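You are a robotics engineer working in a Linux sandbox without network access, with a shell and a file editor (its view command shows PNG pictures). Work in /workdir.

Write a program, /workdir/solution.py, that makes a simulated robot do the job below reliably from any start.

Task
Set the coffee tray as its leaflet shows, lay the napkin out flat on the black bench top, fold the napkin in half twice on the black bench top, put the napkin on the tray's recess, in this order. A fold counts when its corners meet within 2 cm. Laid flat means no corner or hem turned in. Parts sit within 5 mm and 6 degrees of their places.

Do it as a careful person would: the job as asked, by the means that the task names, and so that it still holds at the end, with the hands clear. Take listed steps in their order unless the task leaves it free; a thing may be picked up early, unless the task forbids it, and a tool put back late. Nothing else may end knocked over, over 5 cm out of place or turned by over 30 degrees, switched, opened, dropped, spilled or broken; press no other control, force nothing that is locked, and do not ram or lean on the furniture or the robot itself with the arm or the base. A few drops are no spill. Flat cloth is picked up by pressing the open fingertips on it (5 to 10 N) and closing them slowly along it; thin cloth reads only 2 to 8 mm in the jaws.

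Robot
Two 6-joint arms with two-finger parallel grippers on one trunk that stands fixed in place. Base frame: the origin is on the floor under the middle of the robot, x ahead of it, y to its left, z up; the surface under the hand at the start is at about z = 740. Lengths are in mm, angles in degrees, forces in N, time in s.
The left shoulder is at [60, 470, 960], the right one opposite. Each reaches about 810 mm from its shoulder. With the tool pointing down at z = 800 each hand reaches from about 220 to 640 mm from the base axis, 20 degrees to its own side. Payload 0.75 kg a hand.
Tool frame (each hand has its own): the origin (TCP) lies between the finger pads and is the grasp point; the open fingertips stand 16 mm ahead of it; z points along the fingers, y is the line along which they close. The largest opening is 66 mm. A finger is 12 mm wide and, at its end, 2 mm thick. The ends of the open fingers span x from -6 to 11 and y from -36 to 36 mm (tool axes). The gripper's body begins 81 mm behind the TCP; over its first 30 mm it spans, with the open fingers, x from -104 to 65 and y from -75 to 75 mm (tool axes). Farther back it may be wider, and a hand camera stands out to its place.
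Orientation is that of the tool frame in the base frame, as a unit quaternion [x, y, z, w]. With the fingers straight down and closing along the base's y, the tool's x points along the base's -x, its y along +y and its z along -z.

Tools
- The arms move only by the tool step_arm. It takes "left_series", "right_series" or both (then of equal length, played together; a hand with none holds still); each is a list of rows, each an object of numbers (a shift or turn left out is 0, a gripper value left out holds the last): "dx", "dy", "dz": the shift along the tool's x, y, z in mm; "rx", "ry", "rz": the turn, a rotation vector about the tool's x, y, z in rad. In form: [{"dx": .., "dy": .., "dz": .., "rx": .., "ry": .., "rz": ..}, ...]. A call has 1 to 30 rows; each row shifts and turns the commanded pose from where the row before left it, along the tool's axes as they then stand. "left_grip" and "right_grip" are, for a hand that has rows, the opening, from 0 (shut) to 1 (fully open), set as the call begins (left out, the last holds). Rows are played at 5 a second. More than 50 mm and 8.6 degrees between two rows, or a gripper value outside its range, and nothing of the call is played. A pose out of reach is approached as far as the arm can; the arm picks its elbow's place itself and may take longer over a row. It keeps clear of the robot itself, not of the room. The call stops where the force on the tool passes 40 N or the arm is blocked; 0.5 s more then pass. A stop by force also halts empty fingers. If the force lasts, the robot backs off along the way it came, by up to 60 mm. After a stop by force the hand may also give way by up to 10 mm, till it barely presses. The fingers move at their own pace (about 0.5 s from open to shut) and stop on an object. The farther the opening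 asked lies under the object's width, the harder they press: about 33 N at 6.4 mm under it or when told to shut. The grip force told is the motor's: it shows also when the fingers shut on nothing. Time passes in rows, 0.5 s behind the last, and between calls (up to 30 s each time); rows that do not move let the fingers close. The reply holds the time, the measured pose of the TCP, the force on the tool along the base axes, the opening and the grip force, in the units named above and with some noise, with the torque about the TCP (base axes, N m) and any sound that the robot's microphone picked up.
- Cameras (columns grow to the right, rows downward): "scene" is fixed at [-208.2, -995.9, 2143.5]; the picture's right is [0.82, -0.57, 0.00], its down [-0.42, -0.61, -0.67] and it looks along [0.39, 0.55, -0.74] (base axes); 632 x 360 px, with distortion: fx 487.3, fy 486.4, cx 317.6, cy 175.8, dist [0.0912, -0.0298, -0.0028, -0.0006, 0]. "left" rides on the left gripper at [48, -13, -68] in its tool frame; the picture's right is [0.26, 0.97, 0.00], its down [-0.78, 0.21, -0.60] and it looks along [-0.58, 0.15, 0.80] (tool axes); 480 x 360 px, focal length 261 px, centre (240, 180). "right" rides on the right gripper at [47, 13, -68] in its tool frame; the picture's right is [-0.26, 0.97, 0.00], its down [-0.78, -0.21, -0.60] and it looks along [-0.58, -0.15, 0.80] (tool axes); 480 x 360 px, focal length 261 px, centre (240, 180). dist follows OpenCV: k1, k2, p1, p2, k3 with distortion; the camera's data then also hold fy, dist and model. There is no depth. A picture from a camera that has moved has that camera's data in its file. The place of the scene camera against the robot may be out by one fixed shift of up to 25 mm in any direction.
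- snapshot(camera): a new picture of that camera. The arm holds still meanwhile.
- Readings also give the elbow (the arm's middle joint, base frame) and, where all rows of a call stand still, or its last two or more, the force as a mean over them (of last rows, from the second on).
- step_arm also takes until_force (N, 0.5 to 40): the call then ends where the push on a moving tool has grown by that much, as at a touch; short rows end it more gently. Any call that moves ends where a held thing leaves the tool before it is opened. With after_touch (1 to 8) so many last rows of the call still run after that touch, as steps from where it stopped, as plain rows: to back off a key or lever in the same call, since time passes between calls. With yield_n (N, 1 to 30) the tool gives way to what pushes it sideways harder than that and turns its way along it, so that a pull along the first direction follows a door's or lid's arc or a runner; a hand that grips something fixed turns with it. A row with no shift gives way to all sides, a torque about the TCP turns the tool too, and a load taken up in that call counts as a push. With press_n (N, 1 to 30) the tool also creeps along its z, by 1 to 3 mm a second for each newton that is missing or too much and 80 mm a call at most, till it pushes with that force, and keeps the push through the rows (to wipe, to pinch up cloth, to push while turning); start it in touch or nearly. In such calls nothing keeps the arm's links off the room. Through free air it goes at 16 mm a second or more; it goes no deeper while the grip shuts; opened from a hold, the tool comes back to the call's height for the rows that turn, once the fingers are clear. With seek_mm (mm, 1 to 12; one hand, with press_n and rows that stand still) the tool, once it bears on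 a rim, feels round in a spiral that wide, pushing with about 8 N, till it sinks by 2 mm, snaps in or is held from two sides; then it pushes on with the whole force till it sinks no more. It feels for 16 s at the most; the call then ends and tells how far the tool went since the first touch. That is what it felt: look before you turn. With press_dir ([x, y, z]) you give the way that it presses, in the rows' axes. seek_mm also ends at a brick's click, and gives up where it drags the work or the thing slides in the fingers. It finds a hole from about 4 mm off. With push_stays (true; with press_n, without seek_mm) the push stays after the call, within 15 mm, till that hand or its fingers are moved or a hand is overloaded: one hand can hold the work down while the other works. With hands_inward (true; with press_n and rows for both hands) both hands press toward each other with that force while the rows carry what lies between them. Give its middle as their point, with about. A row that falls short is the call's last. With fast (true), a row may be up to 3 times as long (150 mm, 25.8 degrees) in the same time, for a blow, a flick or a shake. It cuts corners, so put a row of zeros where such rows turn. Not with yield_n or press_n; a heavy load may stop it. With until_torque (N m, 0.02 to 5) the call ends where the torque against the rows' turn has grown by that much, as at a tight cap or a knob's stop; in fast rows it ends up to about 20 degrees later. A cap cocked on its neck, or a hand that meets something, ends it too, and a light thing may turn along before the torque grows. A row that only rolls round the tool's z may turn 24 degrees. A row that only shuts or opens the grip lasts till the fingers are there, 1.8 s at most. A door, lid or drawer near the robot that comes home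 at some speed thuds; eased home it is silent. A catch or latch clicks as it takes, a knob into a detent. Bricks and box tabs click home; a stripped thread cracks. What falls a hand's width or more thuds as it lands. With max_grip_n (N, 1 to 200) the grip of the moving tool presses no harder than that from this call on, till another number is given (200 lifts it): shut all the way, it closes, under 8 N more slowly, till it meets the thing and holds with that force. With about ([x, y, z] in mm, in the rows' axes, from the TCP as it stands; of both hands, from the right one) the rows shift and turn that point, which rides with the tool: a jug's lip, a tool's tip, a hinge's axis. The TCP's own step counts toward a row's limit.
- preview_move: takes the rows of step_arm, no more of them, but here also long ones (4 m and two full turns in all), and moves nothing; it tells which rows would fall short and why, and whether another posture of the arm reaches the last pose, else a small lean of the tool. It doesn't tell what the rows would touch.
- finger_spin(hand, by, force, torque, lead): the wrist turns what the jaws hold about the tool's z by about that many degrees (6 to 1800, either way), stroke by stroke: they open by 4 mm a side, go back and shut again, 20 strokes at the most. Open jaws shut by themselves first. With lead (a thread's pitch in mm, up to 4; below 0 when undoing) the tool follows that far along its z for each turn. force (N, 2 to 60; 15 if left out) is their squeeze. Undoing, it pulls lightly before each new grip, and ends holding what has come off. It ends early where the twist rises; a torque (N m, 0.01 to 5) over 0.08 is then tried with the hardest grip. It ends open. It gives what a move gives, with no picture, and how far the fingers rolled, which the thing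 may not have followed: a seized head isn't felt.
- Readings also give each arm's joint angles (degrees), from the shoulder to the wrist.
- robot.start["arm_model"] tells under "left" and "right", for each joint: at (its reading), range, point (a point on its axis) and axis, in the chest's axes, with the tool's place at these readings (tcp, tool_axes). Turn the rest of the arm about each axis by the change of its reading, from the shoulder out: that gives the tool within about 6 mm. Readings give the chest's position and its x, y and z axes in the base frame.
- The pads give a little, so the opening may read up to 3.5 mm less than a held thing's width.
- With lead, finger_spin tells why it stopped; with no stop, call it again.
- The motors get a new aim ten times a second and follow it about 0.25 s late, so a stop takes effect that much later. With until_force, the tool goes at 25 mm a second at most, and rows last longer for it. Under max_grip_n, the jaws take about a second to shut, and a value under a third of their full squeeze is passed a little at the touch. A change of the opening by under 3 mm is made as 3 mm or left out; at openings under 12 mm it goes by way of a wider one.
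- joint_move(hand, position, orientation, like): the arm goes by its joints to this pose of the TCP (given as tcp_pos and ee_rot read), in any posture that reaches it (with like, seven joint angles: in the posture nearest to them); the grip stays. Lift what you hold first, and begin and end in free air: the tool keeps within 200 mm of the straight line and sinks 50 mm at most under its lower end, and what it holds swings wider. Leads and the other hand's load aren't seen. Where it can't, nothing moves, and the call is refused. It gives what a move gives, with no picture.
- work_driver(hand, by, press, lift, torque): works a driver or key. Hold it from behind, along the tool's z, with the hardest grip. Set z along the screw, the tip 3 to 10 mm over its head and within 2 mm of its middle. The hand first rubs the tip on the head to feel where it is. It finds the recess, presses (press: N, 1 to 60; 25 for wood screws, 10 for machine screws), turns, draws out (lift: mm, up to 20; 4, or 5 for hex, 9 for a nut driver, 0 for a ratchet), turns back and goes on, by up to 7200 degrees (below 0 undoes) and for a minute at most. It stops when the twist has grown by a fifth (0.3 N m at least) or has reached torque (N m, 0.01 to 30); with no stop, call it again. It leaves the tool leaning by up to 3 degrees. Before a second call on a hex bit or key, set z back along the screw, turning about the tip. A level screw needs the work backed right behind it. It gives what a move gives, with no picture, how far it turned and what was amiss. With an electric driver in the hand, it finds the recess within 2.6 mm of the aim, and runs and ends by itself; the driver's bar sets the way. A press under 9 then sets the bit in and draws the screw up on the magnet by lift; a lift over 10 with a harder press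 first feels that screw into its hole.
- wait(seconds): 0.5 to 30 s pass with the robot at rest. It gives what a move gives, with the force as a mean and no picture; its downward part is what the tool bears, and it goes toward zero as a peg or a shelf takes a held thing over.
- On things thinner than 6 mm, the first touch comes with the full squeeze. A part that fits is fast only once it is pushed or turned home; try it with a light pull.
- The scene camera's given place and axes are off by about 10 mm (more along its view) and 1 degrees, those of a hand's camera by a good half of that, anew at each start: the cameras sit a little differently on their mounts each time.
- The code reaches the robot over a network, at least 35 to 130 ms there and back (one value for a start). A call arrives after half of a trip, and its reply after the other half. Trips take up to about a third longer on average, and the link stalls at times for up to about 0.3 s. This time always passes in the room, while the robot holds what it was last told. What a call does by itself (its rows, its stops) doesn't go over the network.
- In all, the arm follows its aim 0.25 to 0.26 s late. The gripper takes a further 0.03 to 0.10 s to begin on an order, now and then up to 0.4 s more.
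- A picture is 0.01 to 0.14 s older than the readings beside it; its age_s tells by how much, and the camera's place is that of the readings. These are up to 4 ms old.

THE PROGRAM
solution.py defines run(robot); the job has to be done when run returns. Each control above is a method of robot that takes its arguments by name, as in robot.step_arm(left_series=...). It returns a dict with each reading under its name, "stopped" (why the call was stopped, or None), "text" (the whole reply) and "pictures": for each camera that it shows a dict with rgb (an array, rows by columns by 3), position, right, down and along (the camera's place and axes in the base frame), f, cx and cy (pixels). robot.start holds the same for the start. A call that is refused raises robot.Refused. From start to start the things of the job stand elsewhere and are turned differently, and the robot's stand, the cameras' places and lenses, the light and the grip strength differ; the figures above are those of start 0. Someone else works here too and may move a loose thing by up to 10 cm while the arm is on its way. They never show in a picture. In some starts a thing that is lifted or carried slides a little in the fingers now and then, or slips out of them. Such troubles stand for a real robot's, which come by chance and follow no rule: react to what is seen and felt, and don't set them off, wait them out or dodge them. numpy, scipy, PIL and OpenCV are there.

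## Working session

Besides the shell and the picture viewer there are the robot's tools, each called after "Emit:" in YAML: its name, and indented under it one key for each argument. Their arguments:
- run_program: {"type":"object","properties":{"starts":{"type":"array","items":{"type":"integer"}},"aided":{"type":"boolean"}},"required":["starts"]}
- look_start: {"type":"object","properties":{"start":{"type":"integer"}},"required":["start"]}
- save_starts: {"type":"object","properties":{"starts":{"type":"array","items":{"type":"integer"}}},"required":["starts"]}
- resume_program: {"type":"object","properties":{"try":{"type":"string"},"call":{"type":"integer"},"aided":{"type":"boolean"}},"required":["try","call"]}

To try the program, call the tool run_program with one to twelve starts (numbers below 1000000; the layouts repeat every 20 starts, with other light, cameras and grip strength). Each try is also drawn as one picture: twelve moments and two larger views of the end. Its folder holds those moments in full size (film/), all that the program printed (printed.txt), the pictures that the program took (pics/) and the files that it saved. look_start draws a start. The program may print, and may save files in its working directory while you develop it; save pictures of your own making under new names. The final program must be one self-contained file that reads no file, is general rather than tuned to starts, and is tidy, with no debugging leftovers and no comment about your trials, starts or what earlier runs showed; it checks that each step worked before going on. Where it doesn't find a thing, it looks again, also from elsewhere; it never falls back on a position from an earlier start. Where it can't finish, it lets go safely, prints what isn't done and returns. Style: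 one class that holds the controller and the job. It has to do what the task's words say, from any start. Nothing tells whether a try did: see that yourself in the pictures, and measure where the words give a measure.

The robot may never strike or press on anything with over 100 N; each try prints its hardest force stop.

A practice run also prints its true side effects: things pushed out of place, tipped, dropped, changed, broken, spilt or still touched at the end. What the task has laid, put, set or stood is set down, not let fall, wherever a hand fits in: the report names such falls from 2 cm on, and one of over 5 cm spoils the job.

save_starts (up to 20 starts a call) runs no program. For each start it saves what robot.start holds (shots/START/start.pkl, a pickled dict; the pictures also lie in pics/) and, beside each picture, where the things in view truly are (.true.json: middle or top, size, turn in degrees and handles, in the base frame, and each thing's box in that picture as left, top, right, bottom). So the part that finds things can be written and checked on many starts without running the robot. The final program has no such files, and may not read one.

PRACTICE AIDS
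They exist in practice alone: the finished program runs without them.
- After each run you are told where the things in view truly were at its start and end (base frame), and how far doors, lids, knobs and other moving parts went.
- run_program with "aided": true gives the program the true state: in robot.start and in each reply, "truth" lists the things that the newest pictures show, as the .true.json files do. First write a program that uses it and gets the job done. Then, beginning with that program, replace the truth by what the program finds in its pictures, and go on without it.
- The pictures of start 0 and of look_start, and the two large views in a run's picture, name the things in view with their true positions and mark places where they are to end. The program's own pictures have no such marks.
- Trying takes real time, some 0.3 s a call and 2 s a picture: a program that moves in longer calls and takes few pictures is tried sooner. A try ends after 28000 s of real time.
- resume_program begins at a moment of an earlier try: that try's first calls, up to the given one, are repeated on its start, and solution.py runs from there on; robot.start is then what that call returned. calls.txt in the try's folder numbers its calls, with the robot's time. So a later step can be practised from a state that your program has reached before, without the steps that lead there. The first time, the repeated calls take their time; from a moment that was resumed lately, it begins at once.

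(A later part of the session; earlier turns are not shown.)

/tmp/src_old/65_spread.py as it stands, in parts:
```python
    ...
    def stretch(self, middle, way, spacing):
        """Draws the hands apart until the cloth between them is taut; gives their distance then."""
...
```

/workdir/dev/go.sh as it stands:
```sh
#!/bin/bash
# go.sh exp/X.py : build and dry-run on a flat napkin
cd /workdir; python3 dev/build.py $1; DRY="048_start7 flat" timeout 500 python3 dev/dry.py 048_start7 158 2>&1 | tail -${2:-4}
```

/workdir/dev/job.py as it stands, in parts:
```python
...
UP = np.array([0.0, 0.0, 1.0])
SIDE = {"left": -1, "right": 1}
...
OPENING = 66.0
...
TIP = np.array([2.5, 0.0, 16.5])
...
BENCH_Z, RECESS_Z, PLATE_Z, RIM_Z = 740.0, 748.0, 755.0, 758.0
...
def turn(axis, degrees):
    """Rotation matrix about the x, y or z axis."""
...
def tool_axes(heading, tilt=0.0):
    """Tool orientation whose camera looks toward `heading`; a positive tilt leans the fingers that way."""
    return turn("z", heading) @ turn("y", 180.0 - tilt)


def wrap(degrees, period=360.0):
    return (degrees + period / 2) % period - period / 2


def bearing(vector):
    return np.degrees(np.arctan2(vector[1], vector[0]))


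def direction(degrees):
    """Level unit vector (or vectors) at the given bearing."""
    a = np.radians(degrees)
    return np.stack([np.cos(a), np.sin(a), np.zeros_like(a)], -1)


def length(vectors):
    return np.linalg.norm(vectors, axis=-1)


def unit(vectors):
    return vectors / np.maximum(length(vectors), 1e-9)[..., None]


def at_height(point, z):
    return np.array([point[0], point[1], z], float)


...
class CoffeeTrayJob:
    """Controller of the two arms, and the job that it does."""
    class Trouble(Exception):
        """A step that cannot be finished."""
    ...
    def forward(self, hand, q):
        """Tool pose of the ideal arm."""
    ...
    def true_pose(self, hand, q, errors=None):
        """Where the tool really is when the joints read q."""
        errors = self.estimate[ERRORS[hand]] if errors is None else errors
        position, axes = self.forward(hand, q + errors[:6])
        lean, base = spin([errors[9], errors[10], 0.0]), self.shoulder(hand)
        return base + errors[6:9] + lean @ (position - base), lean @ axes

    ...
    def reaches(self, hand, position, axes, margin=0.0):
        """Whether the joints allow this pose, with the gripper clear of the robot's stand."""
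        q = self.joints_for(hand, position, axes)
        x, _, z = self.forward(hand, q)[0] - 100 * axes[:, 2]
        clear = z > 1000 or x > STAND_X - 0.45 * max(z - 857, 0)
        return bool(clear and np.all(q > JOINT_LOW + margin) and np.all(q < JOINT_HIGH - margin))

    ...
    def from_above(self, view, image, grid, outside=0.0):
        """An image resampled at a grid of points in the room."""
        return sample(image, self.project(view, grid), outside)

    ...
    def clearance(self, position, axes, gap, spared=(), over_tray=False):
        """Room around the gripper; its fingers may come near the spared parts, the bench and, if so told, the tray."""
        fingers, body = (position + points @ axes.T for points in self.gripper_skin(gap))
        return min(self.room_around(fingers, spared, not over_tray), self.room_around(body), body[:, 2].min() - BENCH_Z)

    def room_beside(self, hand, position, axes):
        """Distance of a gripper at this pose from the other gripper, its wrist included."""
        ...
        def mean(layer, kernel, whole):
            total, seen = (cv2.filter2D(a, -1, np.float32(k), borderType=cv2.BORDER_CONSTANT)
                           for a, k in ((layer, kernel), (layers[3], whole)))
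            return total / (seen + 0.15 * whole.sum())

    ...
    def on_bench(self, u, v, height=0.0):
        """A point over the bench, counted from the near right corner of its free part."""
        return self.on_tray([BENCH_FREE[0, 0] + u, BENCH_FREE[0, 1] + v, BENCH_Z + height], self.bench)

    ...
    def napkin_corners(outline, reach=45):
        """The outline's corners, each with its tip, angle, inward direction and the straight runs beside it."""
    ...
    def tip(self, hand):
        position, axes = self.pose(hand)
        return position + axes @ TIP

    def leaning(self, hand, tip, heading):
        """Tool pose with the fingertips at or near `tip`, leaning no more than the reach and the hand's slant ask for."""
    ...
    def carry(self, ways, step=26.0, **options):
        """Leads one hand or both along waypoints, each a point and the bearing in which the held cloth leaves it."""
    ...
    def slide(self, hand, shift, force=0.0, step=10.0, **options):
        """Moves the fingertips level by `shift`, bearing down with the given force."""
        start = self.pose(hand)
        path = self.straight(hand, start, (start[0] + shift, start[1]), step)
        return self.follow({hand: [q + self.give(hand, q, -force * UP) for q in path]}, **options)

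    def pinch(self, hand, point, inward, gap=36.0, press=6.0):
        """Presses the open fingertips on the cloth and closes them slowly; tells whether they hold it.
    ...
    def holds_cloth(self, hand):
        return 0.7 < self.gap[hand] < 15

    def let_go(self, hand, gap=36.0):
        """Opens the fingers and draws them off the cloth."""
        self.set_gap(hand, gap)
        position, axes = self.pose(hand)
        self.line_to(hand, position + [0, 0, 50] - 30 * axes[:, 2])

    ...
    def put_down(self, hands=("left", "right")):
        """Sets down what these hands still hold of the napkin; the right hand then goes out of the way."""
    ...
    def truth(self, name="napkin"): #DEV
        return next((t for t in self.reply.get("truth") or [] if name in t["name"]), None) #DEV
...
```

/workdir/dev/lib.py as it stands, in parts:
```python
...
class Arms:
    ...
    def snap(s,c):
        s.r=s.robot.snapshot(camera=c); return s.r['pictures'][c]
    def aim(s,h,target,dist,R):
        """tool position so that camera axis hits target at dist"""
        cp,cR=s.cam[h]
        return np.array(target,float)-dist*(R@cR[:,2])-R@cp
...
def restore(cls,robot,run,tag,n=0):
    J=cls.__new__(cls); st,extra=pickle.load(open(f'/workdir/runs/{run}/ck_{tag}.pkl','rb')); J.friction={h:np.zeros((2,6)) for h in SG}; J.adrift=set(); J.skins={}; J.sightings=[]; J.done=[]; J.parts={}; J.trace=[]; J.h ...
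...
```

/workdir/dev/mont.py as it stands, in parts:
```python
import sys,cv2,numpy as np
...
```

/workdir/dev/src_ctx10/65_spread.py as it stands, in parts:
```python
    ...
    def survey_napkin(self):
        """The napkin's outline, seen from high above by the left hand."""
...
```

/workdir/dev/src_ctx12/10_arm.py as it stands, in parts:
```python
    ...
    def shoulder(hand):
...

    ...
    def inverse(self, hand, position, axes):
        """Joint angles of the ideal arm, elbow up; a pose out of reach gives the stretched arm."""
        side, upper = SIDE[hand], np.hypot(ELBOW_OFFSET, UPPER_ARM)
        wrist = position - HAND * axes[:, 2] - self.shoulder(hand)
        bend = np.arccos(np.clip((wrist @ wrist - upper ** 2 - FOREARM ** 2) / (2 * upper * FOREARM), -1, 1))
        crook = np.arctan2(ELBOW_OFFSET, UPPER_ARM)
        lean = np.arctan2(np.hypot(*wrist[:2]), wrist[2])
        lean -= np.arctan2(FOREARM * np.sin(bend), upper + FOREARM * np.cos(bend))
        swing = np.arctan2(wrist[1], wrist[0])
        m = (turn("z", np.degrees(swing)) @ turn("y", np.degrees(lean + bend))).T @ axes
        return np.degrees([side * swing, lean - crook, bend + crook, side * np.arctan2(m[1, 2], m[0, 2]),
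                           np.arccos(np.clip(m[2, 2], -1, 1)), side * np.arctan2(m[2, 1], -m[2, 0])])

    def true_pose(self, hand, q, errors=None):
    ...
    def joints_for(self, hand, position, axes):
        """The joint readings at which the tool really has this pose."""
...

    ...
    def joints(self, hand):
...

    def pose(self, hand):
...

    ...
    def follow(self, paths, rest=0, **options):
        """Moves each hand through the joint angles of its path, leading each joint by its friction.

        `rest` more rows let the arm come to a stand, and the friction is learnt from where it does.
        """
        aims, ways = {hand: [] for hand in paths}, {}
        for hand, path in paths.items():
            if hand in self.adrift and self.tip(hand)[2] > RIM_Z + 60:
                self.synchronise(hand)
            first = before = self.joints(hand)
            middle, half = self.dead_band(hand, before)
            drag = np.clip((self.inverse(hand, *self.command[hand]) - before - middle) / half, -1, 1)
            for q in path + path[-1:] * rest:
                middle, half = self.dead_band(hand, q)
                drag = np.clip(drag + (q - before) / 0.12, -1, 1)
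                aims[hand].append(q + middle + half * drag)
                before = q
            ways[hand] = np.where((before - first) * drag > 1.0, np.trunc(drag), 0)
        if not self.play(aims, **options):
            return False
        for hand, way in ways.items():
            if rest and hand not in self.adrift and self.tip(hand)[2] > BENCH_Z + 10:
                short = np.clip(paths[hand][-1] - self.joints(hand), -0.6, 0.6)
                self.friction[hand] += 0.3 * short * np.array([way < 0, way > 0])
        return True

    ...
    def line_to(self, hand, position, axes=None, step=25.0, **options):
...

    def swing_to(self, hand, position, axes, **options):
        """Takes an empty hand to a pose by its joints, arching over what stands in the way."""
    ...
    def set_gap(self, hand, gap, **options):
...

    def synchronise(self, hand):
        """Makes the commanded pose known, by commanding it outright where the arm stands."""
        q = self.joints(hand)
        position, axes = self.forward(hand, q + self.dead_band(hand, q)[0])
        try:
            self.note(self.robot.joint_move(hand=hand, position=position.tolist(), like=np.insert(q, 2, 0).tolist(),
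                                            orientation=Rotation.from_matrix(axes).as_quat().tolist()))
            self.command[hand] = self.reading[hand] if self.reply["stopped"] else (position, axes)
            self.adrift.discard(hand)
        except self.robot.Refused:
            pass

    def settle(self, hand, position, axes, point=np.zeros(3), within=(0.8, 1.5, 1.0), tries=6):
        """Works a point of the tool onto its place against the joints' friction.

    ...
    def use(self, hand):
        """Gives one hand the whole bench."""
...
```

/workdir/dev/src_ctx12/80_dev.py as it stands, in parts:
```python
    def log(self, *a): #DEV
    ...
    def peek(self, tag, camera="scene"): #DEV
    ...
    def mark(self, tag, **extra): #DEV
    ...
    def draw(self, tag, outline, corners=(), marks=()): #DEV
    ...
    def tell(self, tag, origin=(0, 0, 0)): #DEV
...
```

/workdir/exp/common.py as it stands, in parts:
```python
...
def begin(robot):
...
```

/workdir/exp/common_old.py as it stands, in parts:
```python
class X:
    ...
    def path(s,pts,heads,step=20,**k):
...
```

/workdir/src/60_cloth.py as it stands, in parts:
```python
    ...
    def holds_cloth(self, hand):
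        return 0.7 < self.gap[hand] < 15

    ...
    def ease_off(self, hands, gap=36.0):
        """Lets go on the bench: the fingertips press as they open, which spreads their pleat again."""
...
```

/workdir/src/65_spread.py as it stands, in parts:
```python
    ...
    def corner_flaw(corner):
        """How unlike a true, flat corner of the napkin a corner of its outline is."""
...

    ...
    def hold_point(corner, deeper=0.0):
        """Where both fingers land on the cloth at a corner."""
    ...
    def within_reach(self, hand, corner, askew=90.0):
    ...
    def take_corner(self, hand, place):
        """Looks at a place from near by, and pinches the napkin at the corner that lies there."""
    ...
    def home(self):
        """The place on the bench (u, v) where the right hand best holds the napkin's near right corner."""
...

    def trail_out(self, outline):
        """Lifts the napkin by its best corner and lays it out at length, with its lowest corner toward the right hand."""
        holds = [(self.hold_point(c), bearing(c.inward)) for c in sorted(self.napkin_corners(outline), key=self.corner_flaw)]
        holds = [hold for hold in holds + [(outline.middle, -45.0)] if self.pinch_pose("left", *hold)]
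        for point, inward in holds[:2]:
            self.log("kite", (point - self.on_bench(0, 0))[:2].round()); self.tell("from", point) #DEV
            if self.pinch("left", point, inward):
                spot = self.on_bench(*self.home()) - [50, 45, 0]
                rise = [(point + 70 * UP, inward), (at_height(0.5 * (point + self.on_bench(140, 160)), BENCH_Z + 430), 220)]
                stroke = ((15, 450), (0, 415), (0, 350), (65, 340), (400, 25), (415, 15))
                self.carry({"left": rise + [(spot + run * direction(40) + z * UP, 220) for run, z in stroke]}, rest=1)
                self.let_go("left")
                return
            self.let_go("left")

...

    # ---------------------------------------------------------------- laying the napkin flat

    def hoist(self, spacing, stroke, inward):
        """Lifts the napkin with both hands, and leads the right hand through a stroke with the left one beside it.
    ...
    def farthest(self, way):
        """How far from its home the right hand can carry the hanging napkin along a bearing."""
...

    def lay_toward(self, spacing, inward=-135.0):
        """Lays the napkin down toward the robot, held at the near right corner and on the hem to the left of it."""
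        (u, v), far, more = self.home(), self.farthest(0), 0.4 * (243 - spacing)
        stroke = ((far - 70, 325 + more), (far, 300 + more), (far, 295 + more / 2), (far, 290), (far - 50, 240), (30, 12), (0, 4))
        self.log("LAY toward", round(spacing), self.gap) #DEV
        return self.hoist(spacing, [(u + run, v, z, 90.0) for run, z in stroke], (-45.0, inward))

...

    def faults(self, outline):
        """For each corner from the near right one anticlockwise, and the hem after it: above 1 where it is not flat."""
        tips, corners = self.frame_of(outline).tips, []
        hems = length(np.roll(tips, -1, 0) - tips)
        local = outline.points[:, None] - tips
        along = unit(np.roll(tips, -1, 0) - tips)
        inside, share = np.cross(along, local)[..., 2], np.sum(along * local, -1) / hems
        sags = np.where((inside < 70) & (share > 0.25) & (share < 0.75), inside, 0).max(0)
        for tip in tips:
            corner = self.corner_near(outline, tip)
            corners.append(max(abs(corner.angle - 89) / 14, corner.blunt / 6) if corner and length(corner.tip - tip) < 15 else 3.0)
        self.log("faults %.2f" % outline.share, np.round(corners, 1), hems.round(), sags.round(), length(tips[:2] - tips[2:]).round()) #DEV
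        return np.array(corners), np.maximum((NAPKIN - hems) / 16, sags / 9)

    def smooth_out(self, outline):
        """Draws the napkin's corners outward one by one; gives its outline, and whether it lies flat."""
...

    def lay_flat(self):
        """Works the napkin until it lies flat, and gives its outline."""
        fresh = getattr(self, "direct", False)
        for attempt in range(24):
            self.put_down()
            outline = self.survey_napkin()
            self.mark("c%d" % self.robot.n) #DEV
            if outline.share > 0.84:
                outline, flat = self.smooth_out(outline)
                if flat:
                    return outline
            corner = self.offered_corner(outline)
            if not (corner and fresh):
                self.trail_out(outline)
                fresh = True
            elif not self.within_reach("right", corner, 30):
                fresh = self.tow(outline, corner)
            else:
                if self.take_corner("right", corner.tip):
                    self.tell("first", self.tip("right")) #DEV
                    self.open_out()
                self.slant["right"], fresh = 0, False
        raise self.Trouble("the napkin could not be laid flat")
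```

View /tmp/m.png

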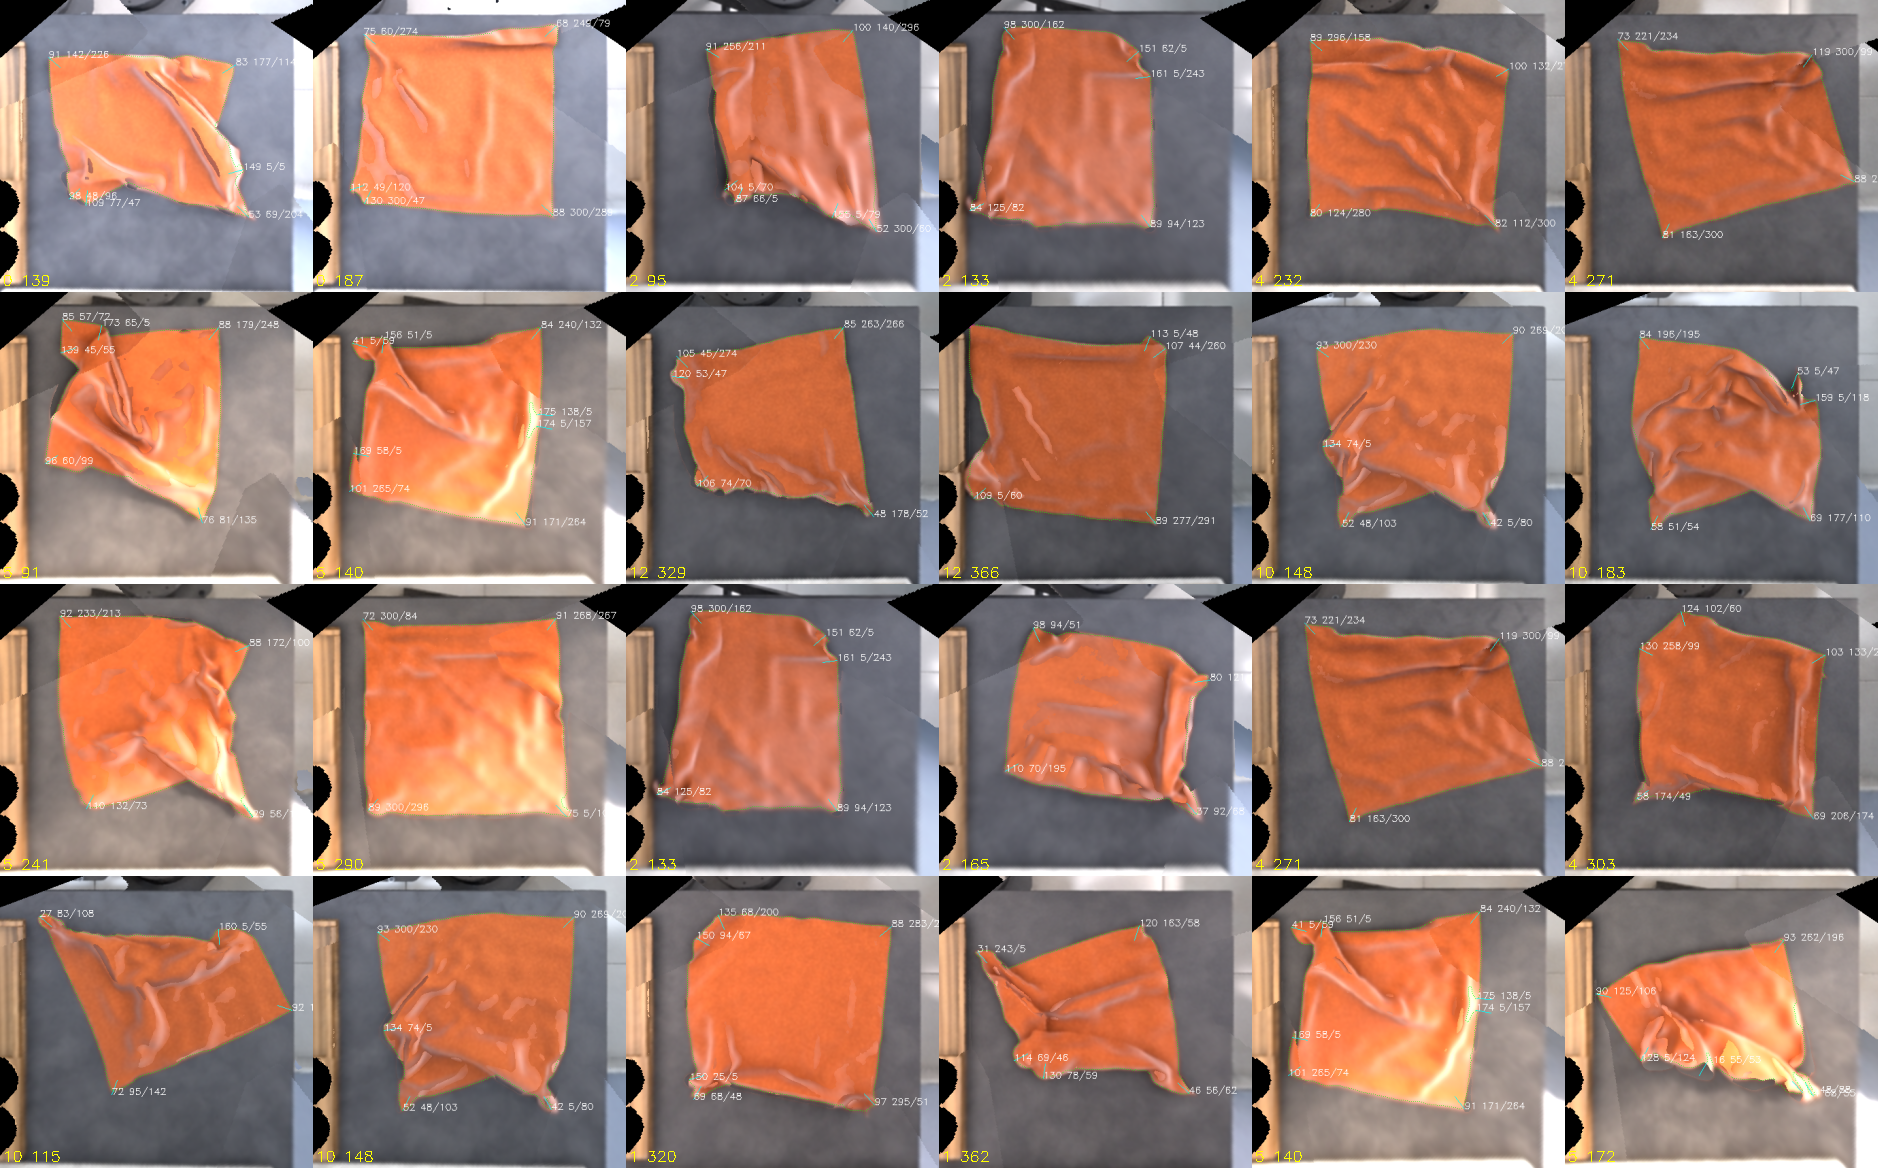

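```bash
cd /workdir; cp -r src dev/src_ctx13
python3 - <<'E'
import re
p='src/10_arm.py'; s=open(p).read()
s=s.replace('''        return np.degrees([side * swing, lean - crook, bend + crook, side * np.arctan2(m[1, 2], m[0, 2]),
                           np.arccos(np.clip(m[2, 2], -1, 1)), side * np.arctan2(m[2, 1], -m[2, 0])])
''','''        q = np.degrees([side * swing, lean - crook, bend + crook, side * np.arctan2(m[1, 2], m[0, 2]),
                        np.arccos(np.clip(m[2, 2], -1, 1)), side * np.arctan2(m[2, 1], -m[2, 0])])
        if abs(q[3]) > 160:  # the wrist bends back rather than roll over
            q[3:] = wrap(q[3] + 180), -q[4], wrap(q[5] + 180)
        return q
''')
s=s.replace('''    def synchronise(self, hand):
        """Makes the commanded pose known, by commanding it outright where the arm stands."""
        q = self.joints(hand)
        position, axes''','''    def take_posture(self, hand, q):
        """Commands joint angles outright, which also makes the commanded pose known after a stop."""
        position, axes''')
s=s.replace('''            self.adrift.discard(hand)
        except self.robot.Refused:
            pass
''','''            self.adrift.discard(hand)
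            return not self.reply["stopped"]
        except self.robot.Refused as refusal:
            self.log("REFUSED", refusal) #DEV
            return False
''')
s=s.replace("self.synchronise(hand)","self.take_posture(hand, self.joints(hand))")
open(p,'w').write(s)

p='src/65_spread.py'; s=open(p).read()
a=s.index('    def trail_out(self'); b=s.index('    # ---------------------------------------------------------------- laying the napkin flat')
s=s[:a]+'''    def lift_napkin(self, outline):
        """Hangs the napkin up high from the left hand, by its best corner or else by its middle."""
        corners = [c for c in sorted(self.napkin_corners(outline), key=self.corner_flaw) if self.within_reach("left", c)]
        holds = [(self.hold_point(c), bearing(c.inward)) for c in corners[:2]] + [(outline.middle, -45.0)]
        top = self.on_bench(110, np.clip(195 - self.on_bench(0, 0)[1], 50, 150), 680)
        for point, inward in holds:
            self.log("kite", (point - self.on_bench(0, 0))[:2].round()); self.tell("from", point) #DEV
            if self.pinch("left", point, inward, 38, 7):
                self.carry({"left": [(point + 70 * UP, inward), (at_height(0.5 * (point + top), BENCH_Z + 400), inward),
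                                     (top, bearing(top - self.shoulder("left")))]}, step=32, rest=3)
                if self.holds_cloth("left"):
                    return True
            self.let_go("left")
        return False

    def lowest_corner(self):
        """Where the napkin's lowest corner hangs under the left hand, as the right hand sees it from two sides; or None."""
        top, slabs, offsets = self.tip("left"), [], []
        for aside in (22, -22):
            axes = tool_axes(bearing(top - self.shoulder("right")) + aside, 48)
            self.swing_to("right", self.aim("right", top - 330 * UP, 310, axes), axes, gap=OPENING, rest=3)
            view = self.snap("right")
            across = np.cross(UP, unit(at_height(top - view.eye, 0)))
            grid = top - np.arange(130.0, 460.0)[:, None, None] * UP + np.arange(-150.0, 150.0)[:, None] * across
            red, green, blue = np.moveaxis(self.from_above(view, view.rgb * view.free[..., None], grid) + 8, -1, 0)
            cloth = ndimage.binary_opening((np.log(red / green) > 0.3) & (np.log(red / blue) > 0.55), iterations=1)
            labels = ndimage.label(cloth)[0]
            sizes = np.bincount(labels[:60].ravel(), minlength=2)[1:]
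            rows, columns = np.nonzero(labels == 1 + sizes.argmax())
            self.draw_air(view, grid, rows, columns) #DEV
            if sizes.max() < 400:
                return None
            low = rows > rows.max() - 22
            ray = unit(grid[rows.max() - 16, int(columns[low].mean())] - view.eye)
            slabs.append(np.eye(3) - np.outer(ray, ray))
            offsets.append(slabs[-1] @ view.eye)
        point = np.linalg.solve(sum(slabs), sum(offsets))
        self.log("lowest", (point - top).round(), round(length(slabs[0] @ point - offsets[0]), 1)); self.tell("low", point) #DEV
        return point if length((point - top)[:2]) < 120 and length(slabs[0] @ point - offsets[0]) < 9 else None

    def catch_corner(self):
        """Takes the hanging napkin's lowest corner with the right hand, from below."""
        for attempt in range(3):
            point = self.lowest_corner()
            if point is not None:
                way = bearing(point - self.shoulder("right"))
                axes = tool_axes(way, 125)
                at = point - 4 * axes[:, 2] + 4 * attempt * UP
                if self.take_posture("right", self.joints_for("right", at - 55 * axes[:, 2] - 10 * UP, axes)):
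                    self.line_to("right", at, axes, step=14, rest=2)
                    self.settle("right", at, axes, within=(3.0, 2.0, 4.0), tries=2)
                    self.set_gap("right", 0)
                    self.log("caught", self.gap["right"], (self.pose("right")[0] - at).round(1), round(length(self.tip("left") - at))); self.tell("caught", at) #DEV
                    self.peek("caught", "right") #DEV
                    self.heading["right"], self.twist["right"] = way, 0.0
                    self.span = length(self.tip("left") - self.tip("right"))
                    self.line_to("left", self.pose("left")[0] - 50 * UP)
                    self.take_posture("right", self.joints_for("right", *self.leaning("right", point - 20 * UP, way)))
                    self.log("caught2", self.gap["right"]); self.tell("caught2", self.tip("right")) #DEV
                    if self.holds_cloth("right"):
                        return True
                    self.line_to("left", self.pose("left")[0] + 50 * UP)
            self.carry({"left": [(self.tip("left"), self.heading["left"] - self.twist["left"] + 60)]}, rest=3)
        return False

    def offered_corner(self, outline):
        """The best of the clean corners that the right hand can pinch; or None."""
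        corners = [c for c in self.napkin_corners(outline) if self.corner_flaw(c) < 18
                   and abs(wrap(bearing(c.inward) - 45)) < 50 and self.within_reach("right", c, 30)]
        return min(corners, key=self.corner_flaw, default=None)

    def take_outermost(self, outline, way):
        """Pinches with the left hand the corner that stands out farthest along a bearing."""
        anchor = at_height(self.tip("right"), BENCH_Z)
        corners = [c for c in self.napkin_corners(outline) if length(c.tip - anchor) > 165 and self.within_reach("left", c)]
        corners.sort(key=lambda c: 0.7 * self.corner_flaw(c) - c.tip @ direction(way))
        self.draw("holds", outline, corners, marks=[c.tip for c in corners[:1]]) #DEV
        return any(self.take_corner("left", corner.tip) for corner in corners[:2])

'''+s[b:]
a=s.index('    def lay_toward(self'); b=s.index('    def faults(self')
s=s[:a]+'''    def stretch(self, side, spacing):
        """Hangs the napkin between the hands and draws them apart until it is taut; gives their distance then, or None."""
        (u, v), line = self.home(), 64.0
        if not self.hoist(spacing, [(u + 30, v + 10, 330, line)], (-30.0 * side, -150.0 * side)):
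            return None
        pulls = []
        while all(map(self.holds_cloth, SIDE)):
            self.slide("left", 14 * direction(line), step=7, rest=1)
            pulls.append(-direction(line) @ self.reply["left_ft_force"])
            span = length(self.tip("left") - self.tip("right"))
            self.log("pull", round(span), round(pulls[-1], 1), round(direction(line) @ self.reply["right_ft_force"], 1), self.gap) #DEV
            if pulls[-1] > min(pulls) + 1.3 or span > 385 or len(pulls) > 20:
                self.peek("taut", "right"); self.peek("taut"); self.tell("taut", self.tip("right")) #DEV
                return span - 5
        return None

    def lay_down(self, side, span):
        """Lays the napkin down toward the robot (side 1) or the tray (side -1); gives the bearing of the line between the hands.

        The right hand holds the near right corner, and the left one a place `span` from it.
        """
        (u, v), way = self.home(), 45.0 - 45 * side
        splay = np.interp(span, (280, 350), (45.0, 17.0))
        drop = np.interp(span, (120, 256, 340), (350, 295, 230))
        far = min(self.farthest(way), drop + 15)
        end = max(drop - far, 12.0)
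        stroke = [(far - 60, drop + 30), (far, drop + 8), (far, drop), (far, drop - 5), (far - 50, drop - 55)]
        stroke += [(30, 12), (0, 6)] if end < 40 else [(0, end)] + [(0, 25)] * (side > 0)
        self.log("LAY", "toward" if side > 0 else "sideways", round(span), self.gap) #DEV
        rows = [(*([u, v] + run * direction(way)[:2]), z, 45 + side * splay) for run, z in stroke]
        self.hoist(span, rows, (-side * splay, side * (splay - 180)))
        if rows[-1][2] > 15:
            self.carry({"left": [(at_height(self.tip("left"), BENCH_Z + 8) - 20 * direction(way), self.heading["left"] - self.twist["left"])]})
        self.tell("laid", self.on_bench(0, 0)) #DEV
        return 45 + side * splay

    def open_out(self, side, spacing):
        """Hangs and lays the napkin by each hem of the corner that the right hand holds, in turn.

        The hem that has hung free lies clean, so the left hand's hold moves out to the neighbouring corners.
        """
        for turns_left in range(6, -1, -1):
            span = self.stretch(side, spacing)
            if span is None:
                return
            line = self.lay_down(side, span)
            self.put_down(["left"])
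            outline = self.survey_napkin()
            if not self.holds_cloth("right") or side > 0 and (outline.share > 0.8 or turns_left == 0):
                return
            if not self.take_outermost(outline, line - side * np.interp(span, (280, 350), (125, 90))):
                return
            self.tell("hold", self.tip("left")) #DEV
            side, spacing = -side, length((self.tip("left") - self.tip("right"))[:2]) - 15

'''+s[b:]
a=s.index('    def lay_flat(self')
s=s[:a]+'''    def lay_flat(self):
        """Works the napkin until it lies flat, and gives its outline."""
        resumed = False
        for attempt in range(24):
            self.put_down()
            self.slant["right"] = 0
            outline = self.survey_napkin()
            self.mark("c%d" % self.robot.n) #DEV
            if outline.share > 0.78:
                outline, flat = self.smooth_out(outline)
                if flat:
                    return outline
            corner = self.offered_corner(outline)
            resumed = bool(corner and outline.share > 0.55 and not resumed)
            self.slant["right"] = 28
            if resumed:
                self.use("right")
                if self.take_corner("right", corner.tip) and self.take_outermost(outline, 135):
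                    self.open_out(1, length(self.tip("left") - self.tip("right")) - 15)
            elif self.lift_napkin(outline) and self.catch_corner():
                self.open_out(1, self.span - 35)
        raise self.Trouble("the napkin could not be laid flat")
'''
open(p,'w').write(s)
p='src/80_dev.py'; s=open(p).read()
s+='''    def draw_air(self, view, grid, rows, columns): #DEV
        im = self.from_above(view, view.rgb, grid)[..., ::-1].clip(0, 255).astype(np.uint8).copy(); m = np.zeros(im.shape[:2], np.uint8); m[rows, columns] = 1 #DEV
        cv2.drawContours(im, cv2.findContours(m, cv2.RETR_EXTERNAL, cv2.CHAIN_APPROX_NONE)[0], -1, (0, 255, 0)); cv2.imwrite("air_%03d_low.png" % self.robot.n, im) #DEV
'''
open(p,'w').write(s)
E
grep -n "synchronise\|lay_toward" src/*.py; cat dev/build.py; sed -n 60,120p dev/lib.py
python3 - <<'E'
import sys,glob,re
# gap readings of empty pinches
v=[]
for f in glob.glob('/workdir/runs/08[89]*/log.txt'):
    for l in open(f):
        if ' firm ' in l: v.append(float(l.split()[4]))
import numpy as np
print(np.histogram(v,[-1,0.05,0.15,0.25,.45,.7,1,1.5,2,2.5,3,4,6,10,20]))
E
```

```text
src/30_tray.py:213:            self.synchronise(hand)
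src/70_fold.py:35:            if self.lay_toward(spacing):
"""build.py [experiment.py] : concatenates src into solution.py; with an experiment, appends it and records calls; 'final' strips #DEV lines"""
import sys,glob
src=''.join(open(f).read() for f in sorted(glob.glob('/workdir/src/*.py')))
arg=sys.argv[1] if len(sys.argv)>1 else None
open('/workdir/dev/job.py','w').write(src)
if arg=='final':
    open('/workdir/solution.py','w').write(''.join(l for l in src.splitlines(True) if '#DEV' not in l))
elif arg:
    pre="\nimport sys, time, pickle; sys.path.insert(0,'/workdir/dev')\nfrom lib import Rec, save, restore\nnp.set_printoptions(precision=2,suppress=True,linewidth=200)\n"
    open('/workdir/solution.py','w').write(src+pre+open(arg).read())
# undefined names / methods
import ast,builtins,re
code=open('/workdir/solution.py').read()
if "common.py" in code: code+='\n'+open('/workdir/exp/common.py').read()
tree=ast.parse(code); known=set(dir(builtins))
for n in ast.walk(tree):
    if isinstance(n,(ast.FunctionDef,ast.ClassDef)): known.add(n.name)
    elif isinstance(n,ast.alias): known.add((n.asname or n.name).split('.')[0])
glob_=set(known)|{n.id for st in tree.body if not isinstance(st,(ast.FunctionDef,ast.ClassDef)) for n in ast.walk(st) if isinstance(n,ast.Name)}
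def check(fn):
    loc={n.id for n in ast.walk(fn) if isinstance(n,ast.Name) and isinstance(n.ctx,ast.Store)}|{n.arg for n in ast.walk(fn) if isinstance(n,ast.arg)}|{n.name for n in ast.walk(fn) if isinstance(n,ast.ExceptHandler)}
    for n in ast.walk(fn):
        if isinstance(n,ast.Name) and n.id not in loc|glob_: print('UNDEFINED',n.id,'in',fn.name)
for st in tree.body:
    if isinstance(st,ast.FunctionDef): check(st)
    if isinstance(st,ast.ClassDef):
        for f in st.body:
            if isinstance(f,ast.FunctionDef): check(f)
attrs={n.attr for n in ast.walk(tree) if isinstance(n,ast.Attribute) and isinstance(n.ctx,ast.Store)}|known
for n in ast.walk(tree):
    if isinstance(n,ast.Attribute) and isinstance(n.value,ast.Name) and n.value.id in('self','J') and n.attr not in attrs and not n.attr.startswith('__'): print('NO ATTRIBUTE',n.attr,n.lineno)
    return np.degrees([s*hd,q2,q3,s*q4,q5,s*q6])
def q6(r,h): return np.delete(np.array(r[h+'_joint angles'],float),2)
class Arms:
    def __init__(s,robot):
        s.robot=robot; s.r=robot.start
        s.cmd={h:pose(s.r,h) for h in SG}
        s.cam={}
        for h in SG:
            p,R=pose(s.r,h); c=s.r['pictures'][h]
            s.cam[h]=(R.T@(c['position']-p),R.T@np.stack([c['right'],c['down'],c['along']],1))
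    def go(s,h,p,R,grip=None,**kw):
        p=np.array(p,float)
        rows=rows_between(*s.cmd[h],p,R)
        return s.play(h,rows,p,R,grip,**kw)
    def play(s,h,rows,p,R,grip=None,**kw):
        for i in range(0,len(rows),30):
            a={h+'_series':rows[i:i+30]}
            if grip is not None: a[h+'_grip']=grip
            s.r=s.robot.step_arm(**a,**kw)
            if s.r['stopped']: print('stopped',s.r['stopped'])
        s.cmd[h]=(p,R); return s.r
    def goq(s,h,p,R,grip=None):
        p=np.array(p,float)
        q0=ik(h,*s.cmd[h]); q1=ik(h,p,R)
        if q1 is None: print('no ik',p); return None
        n=int(max(2,np.ceil(np.abs(q1-q0).max()/5)))
        rows=[];a=s.cmd[h]
        for i in range(1,n+1):
            b=fk(h,q0+(q1-q0)*i/n); rows+=rows_between(*a,*b,step=49,ang=8.5); a=b
        return s.play(h,rows,p,R,grip)
    def snap(s,c):
        s.r=s.robot.snapshot(camera=c); return s.r['pictures'][c]
    def aim(s,h,target,dist,R):
        """tool position so that camera axis hits target at dist"""
        cp,cR=s.cam[h]
        return np.array(target,float)-dist*(R@cR[:,2])-R@cp
def tool(yaw,tilt=0,flip=False):
    return Rz(yaw)@Ry(-tilt)@DOWN@(Rz(180) if flip else np.eye(3))
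def save(J,robot,tag,**extra):
    st={k:v for k,v in J.__dict__.items() if k not in('robot','reply','picture','mosaic','skins')}
    pickle.dump((st,extra),open(f'ck_{tag}.pkl','wb')); robot.note('ck',est=J.estimate,cov=J.covariance,mount=J.mount); J.log('CHECKPOINT',tag,'call',robot.n)
def restore(cls,robot,run,tag,n=0):
    J=cls.__new__(cls); st,extra=pickle.load(open(f'/workdir/runs/{run}/ck_{tag}.pkl','rb')); J.friction={h:np.zeros((2,6)) for h in SG}; J.adrift=set(); J.skins={}; J.sightings=[]; J.done=[]; J.parts={}; J.trace=[]; J.heading={}; J.twist={}; J.slant={h:0 for h in SG}; J.__dict__.update(st); J.robot=robot; J.reply=robot.start; robot.n=n
    robot.note('ck',est=J.estimate,cov=J.covariance,mount=J.mount); return J,extra
(array([ 42,   0,   1,   1,   1,   2,   7,  85, 113,  31,  21,  21,  30,
         3]), array([-1.  ,  0.05,  0.15,  0.25,  0.45,  0.7 ,  1.  ,  1.5 ,  2.  ,
        2.5 ,  3.  ,  4.  ,  6.  , 10.  , 20.  ]))
```

```bash
cd /workdir; sed -i 's/self.synchronise(hand)/self.take_posture(hand, self.joints(hand))/' src/30_tray.py
python3 - <<'E'
p='src/70_fold.py'; s=open(p).read()
s=s.replace('''            if self.lay_toward(spacing):
                self.ease_off(SIDE)
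            return False''','''            self.lay_down(1, spacing)
            return False''')
open(p,'w').write(s)
p='src/60_cloth.py'; s=open(p).read()
s=s.replace("return 0.7 < self.gap[hand] < 15","return 0.15 < self.gap[hand] < 15")
open(p,'w').write(s)
E
cat > exp/n3.py <<'E'
exec(open('/workdir/exp/common.py').read())
class Budget(Exception): pass
LIMIT=[120]
_survey=CoffeeTrayJob.survey_napkin
def survey(J):
    o=_survey(J)
    if J.robot.n>LIMIT[0]: raise Budget()
    return o
CoffeeTrayJob.survey_napkin=survey
_holds=CoffeeTrayJob.holds_cloth
def holds(J,hand):
    t=J.truth()
    if hand=='right' and t and J.gap[hand]<15 and not _holds(J,hand): return min(length(np.array(t['own_corners'])-J.tip(hand)))<40
    return _holds(J,hand)
CoffeeTrayJob.holds_cloth=holds
def run(robot):
    import traceback,os
    J,x=begin(robot); J.log('TY',x.ty)
    if os.environ.get('DRY'):
        CoffeeTrayJob.smooth_out=lambda J,o:(o,False); LIMIT[0]=220; low=CoffeeTrayJob.lowest_corner; CoffeeTrayJob.offered_corner=lambda J,o:None
        CoffeeTrayJob.lowest_corner=lambda J:(low(J),J.tip('left')+[20,10,-350])[1]
        sv=CoffeeTrayJob.survey_napkin
        def sv2(J): o=sv(J); o.share=.5; return o
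        CoffeeTrayJob.survey_napkin=sv2
    try: J.lay_flat(); J.mark('flat%d'%J.robot.n); J.log('RESULT flat')
    except Budget: J.log('RESULT budget')
    except Exception: J.log('RESULT',traceback.format_exc()[-600:])
E
dev/go.sh exp/n3.py; grep -v "TRUTH\|pull" /tmp/dry/log.txt | cut -c1-160 | head -40
```

```text
dry ok: calls 244 rows 1921 cpu 3
 325.6 #0 TY -172
 325.6 #4 CHECKPOINT c4 call 4
 325.6 #4 kite [314. 285.]
 325.6 #11 press left 38.0 [-1.34  1.59 -5.  ] [0, 0, 35.499091065462494] -140 40 0
 325.6 #13 firm left 2 [-1.34  1.59 -5.  ] [0, 0, 35.49909106546147] -140 40 0
 325.6 #21 caught 2 [0.5 0.8 0.6] 353
 325.6 #24 caught2 2
 325.6 #35 LAY toward 381 {'left': 2, 'right': 2}
 325.6 #48 corner left [324. 303.] 88 [164, 94] 4
 325.6 #55 press left 36.0 [-0.31  6.56 -8.28] [0, 0, 45.50483416657528] -141 39 0
 325.6 #57 firm left 2 [-0.31  6.56 -8.28] [0, 0, 45.50483416657323] -141 39 0
 325.6 #65 LAY sideways 387 {'left': 2, 'right': 2}
 325.6 #77 corner left [ 30. 318.] 89 [125, 279] 4
 325.6 #83 press left 36.0 [-1.6   3.47  3.91] [0, 0, 8.0872367866192] -51 -51 0
 325.6 #85 firm left 2 [-1.6   3.47  3.91] [0, 0, 8.087236786617154] -51 -51 0
 325.6 #101 LAY toward 396 {'left': 2, 'right': 2}
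 325.6 #113 corner left [323. 303.] 88 [171, 95] 6
 325.6 #120 press left 36.0 [-0.84  3.97  2.32] [0, 0, 13.422358184971358] -141 39 0
 325.6 #122 firm left 2 [-0.84  3.97  2.32] [0, 0, 13.42235818496897] -141 39 0
 325.6 #130 LAY sideways 381 {'left': 2, 'right': 2}
 325.6 #142 corner left [ 30. 318.] 90 [125, 262] 5
 325.6 #148 press left 36.0 [-4.    5.33  4.38] [0, 0, 6.676367956726608] -51 -51 0
 325.6 #150 firm left 2 [-4.    5.33  4.38] [0, 0, 6.676367956724562] -51 -51 0
 325.6 #166 LAY toward 392 {'left': 2, 'right': 2}
 325.6 #178 corner left [324. 303.] 88 [173, 99] 6
 325.6 #186 press left 36.0 [-3.54  4.47 -8.19] [0, 0, 44.95455883848854] -141 39 0
 325.6 #188 firm left 2 [-3.54  4.47 -8.19] [0, 0, 44.95455883848717] -141 39 0
 325.6 #197 LAY sideways 392 {'left': 2, 'right': 2}
 325.6 #209 corner left [ 29. 318.] 90 [125, 256] 6
 325.6 #216 press left 36.0 [-5.68  6.99  3.69] [0, 0, 8.794590728124831] -51 -51 0
 325.6 #218 firm left 2 [-5.68  6.99  3.69] [0, 0, 8.794590728123808] -51 -51 0
 325.6 #234 LAY toward 395 {'left': 2, 'right': 2}
 325.6 #244 RESULT budget
```

```bash
cd /workdir; cat > /tmp/air.py <<'E'
import sys; sys.path.insert(0,'/workdir/dev')
from replay import *
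from lib import restore
class R0:
    start={}; n=0
    def note(s,*a,**k): pass
def put(J,h,pos,axes): J.reading[h]=J.forward(h,J.joints_for(h,pos,axes))
for run in ('088_start2','088_start0','088_start13'):
    J,_=restore(CoffeeTrayJob,R0(),run,'cal'); J.gap={'left':2,'right':66}
    top=J.on_bench(110, np.clip(195 - J.on_bench(0, 0)[1], 50, 150), 680)
    p,ax=J.leaning('left',top,bearing(top-J.shoulder('left'))); put(J,'left',p,ax); print(run,top.round(),(p+ax@TIP-top).round(),J.joints('left').round())
    for aside in (22,-22):
        axes = tool_axes(bearing(top - J.shoulder("right")) + aside, 48); pos=J.aim("right", top - 330 * UP, 310, axes)
        print('  view',pos.round(),J.joints_for('right',pos,axes).round(),J.reaches('right',pos,axes),round(min(999,J.room_beside('right',pos,axes))))
    for h in (230,400):
      for off in (-60,60):
        point=top-h*UP+off*unit(at_height(top-J.shoulder('right'),0)); way=bearing(point-J.shoulder('right')); axes=tool_axes(way,125); at=point-55*axes[:,2]-10*UP
        q=J.joints_for('right',point,axes)
        print('  catch',h,off,q.round(),J.joints_for('right',at,axes).round(),'miss',round(length(J.true_pose('right',q)[0]-point)),'clr',round(J.clearance(at,axes,66)),round(min(999,J.room_beside('right',point,axes))),'back',J.joints_for('right',*J.leaning('right',point-20*UP,way)).round())
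E
python3 /tmp/air.py
```

```text
088_start2 [ 368.   92. 1420.] [0. 0. 0.] [48.  6. 34.  4. 70.  0.]
  view [ 300. -134. 1113.] [ 40. -14. 108.  41.  52. -56.] True 999
  view [ 163.  -23. 1113.] [ 93.  -2.  95. -41.  60.  66.] True 999
  catch 230 -60 [ 62.  19. 101.   2. -67.   0.] [ 62.  16. 115.   2. -78.   0.] miss 0 clr 216 999 back [62. 27. 34.  2. 82.  1.]
  catch 230 60 [ 62.  41.  63.   2. -51.   0.] [ 62.  35.  82.   2. -64.   0.] miss 0 clr 185 176 back [62. 35. 35.  2. 45.  1.]
  catch 400 -60 [ 62.  40. 105.   2. -91.   0.] [  62.   43.  114.    2. -103.    1.] miss 0 clr 62 999 back [62. 43. 33.  2. 91.  1.]
  catch 400 60 [ 62.  57.  67.   2. -71.   0.] [ 62.  55.  81.   2. -83.   0.] miss 0 clr 62 999 back [61. 47. 35.  2. 56.  1.]
088_start0 [ 370.  191. 1420.] [0. 0. 0.] [42. -0. 33. -2. 84. -1.]
  view [ 322.  -37. 1115.] [ 49.   4.  87.  36.  52. -53.] True 999
  view [ 177.   61. 1115.] [ 90.  14.  74. -37.  60.  54.] True 999
  catch 230 -60 [ 65.  35.  73.   1. -55.  -2.] [ 65.  31.  90.   1. -67.  -2.] miss 0 clr 209 999 back [65. 33. 34.  1. 55. -2.]
  catch 230 60 [ 65.  69.  11.   1. -26.  -2.] [ 65.  57.  40.   1. -44.  -2.] miss 31 clr 185 999 back [65. 45. 33.  0. 19. -2.]
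  catch 400 -60 [ 65.  53.  77.   1. -75.  -2.] [ 65.  52.  89.   1. -87.  -2.] miss 0 clr 62 999 back [65. 46. 34.  1. 65. -2.]
  catch 400 60 [ 65.  84.  11.   1. -41.  -2.] [ 65.  75.  37.   1. -59.  -2.] miss 23 clr 62 999 back [65. 58. 33.  0. 17. -2.]
088_start13 [ 366.  195. 1420.] [0. 0. 0.] [43. -1. 35. -1. 82. -1.]
  view [ 318.  -26. 1115.] [ 50.   5.  86.  34.  52. -46.] True 999
  view [ 179.   69. 1115.] [ 89.  15.  72. -38.  60.  58.] True 999
  catch 230 -60 [ 65.  35.  73.  -0. -54.   4.] [ 66.  31.  90.  -0. -67.   4.] miss 0 clr 207 999 back [65. 34. 34. -0. 56.  4.]
  catch 230 60 [ 65.  68.  12.  -0. -25.   3.] [ 66.  57.  40.  -0. -43.   3.] miss 32 clr 185 999 back [65. 45. 32. -0. 20.  4.]
  catch 400 -60 [ 66.  52.  77.  -0. -75.   4.] [ 66.  52.  89.  -0. -87.   4.] miss 0 clr 62 999 back [65. 46. 34. -0. 66.  4.]
  catch 400 60 [ 66.  83.  12.  -0. -41.   3.] [ 66.  75.  38.  -0. -58.   3.] miss 24 clr 62 999 back [65. 58. 32. -0. 17.  4.]
```

```bash
cd /workdir; python3 - <<'E'
p='src/65_spread.py'; s=open(p).read()
s=s.replace('''                way = bearing(point - self.shoulder("right"))
                axes = tool_axes(way, 125)
''','''                way, top = bearing(point - self.shoulder("right")), self.tip("left")
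                beyond = length((point - self.shoulder("right"))[:2]) - 720
                if beyond > 15:
                    self.carry({"left": [(top - beyond * direction(way), self.heading["left"] - self.twist["left"])]}, rest=3)
                point, axes = point + self.tip("left") - top, tool_axes(way, 125)
''')
s=s.replace("np.clip(195 - self.on_bench(0, 0)[1], 50, 150)","np.clip(155 - self.on_bench(0, 0)[1], 45, 150)").replace("self.on_bench(110, np.clip","self.on_bench(100, np.clip")
open(p,'w').write(s)
E
sed -i 's/^LIMIT=\[120\]/LIMIT=[100]/' exp/n3.py; dev/go.sh exp/n3.py
```

```text
dry ok: calls 244 rows 1923 cpu 3
```

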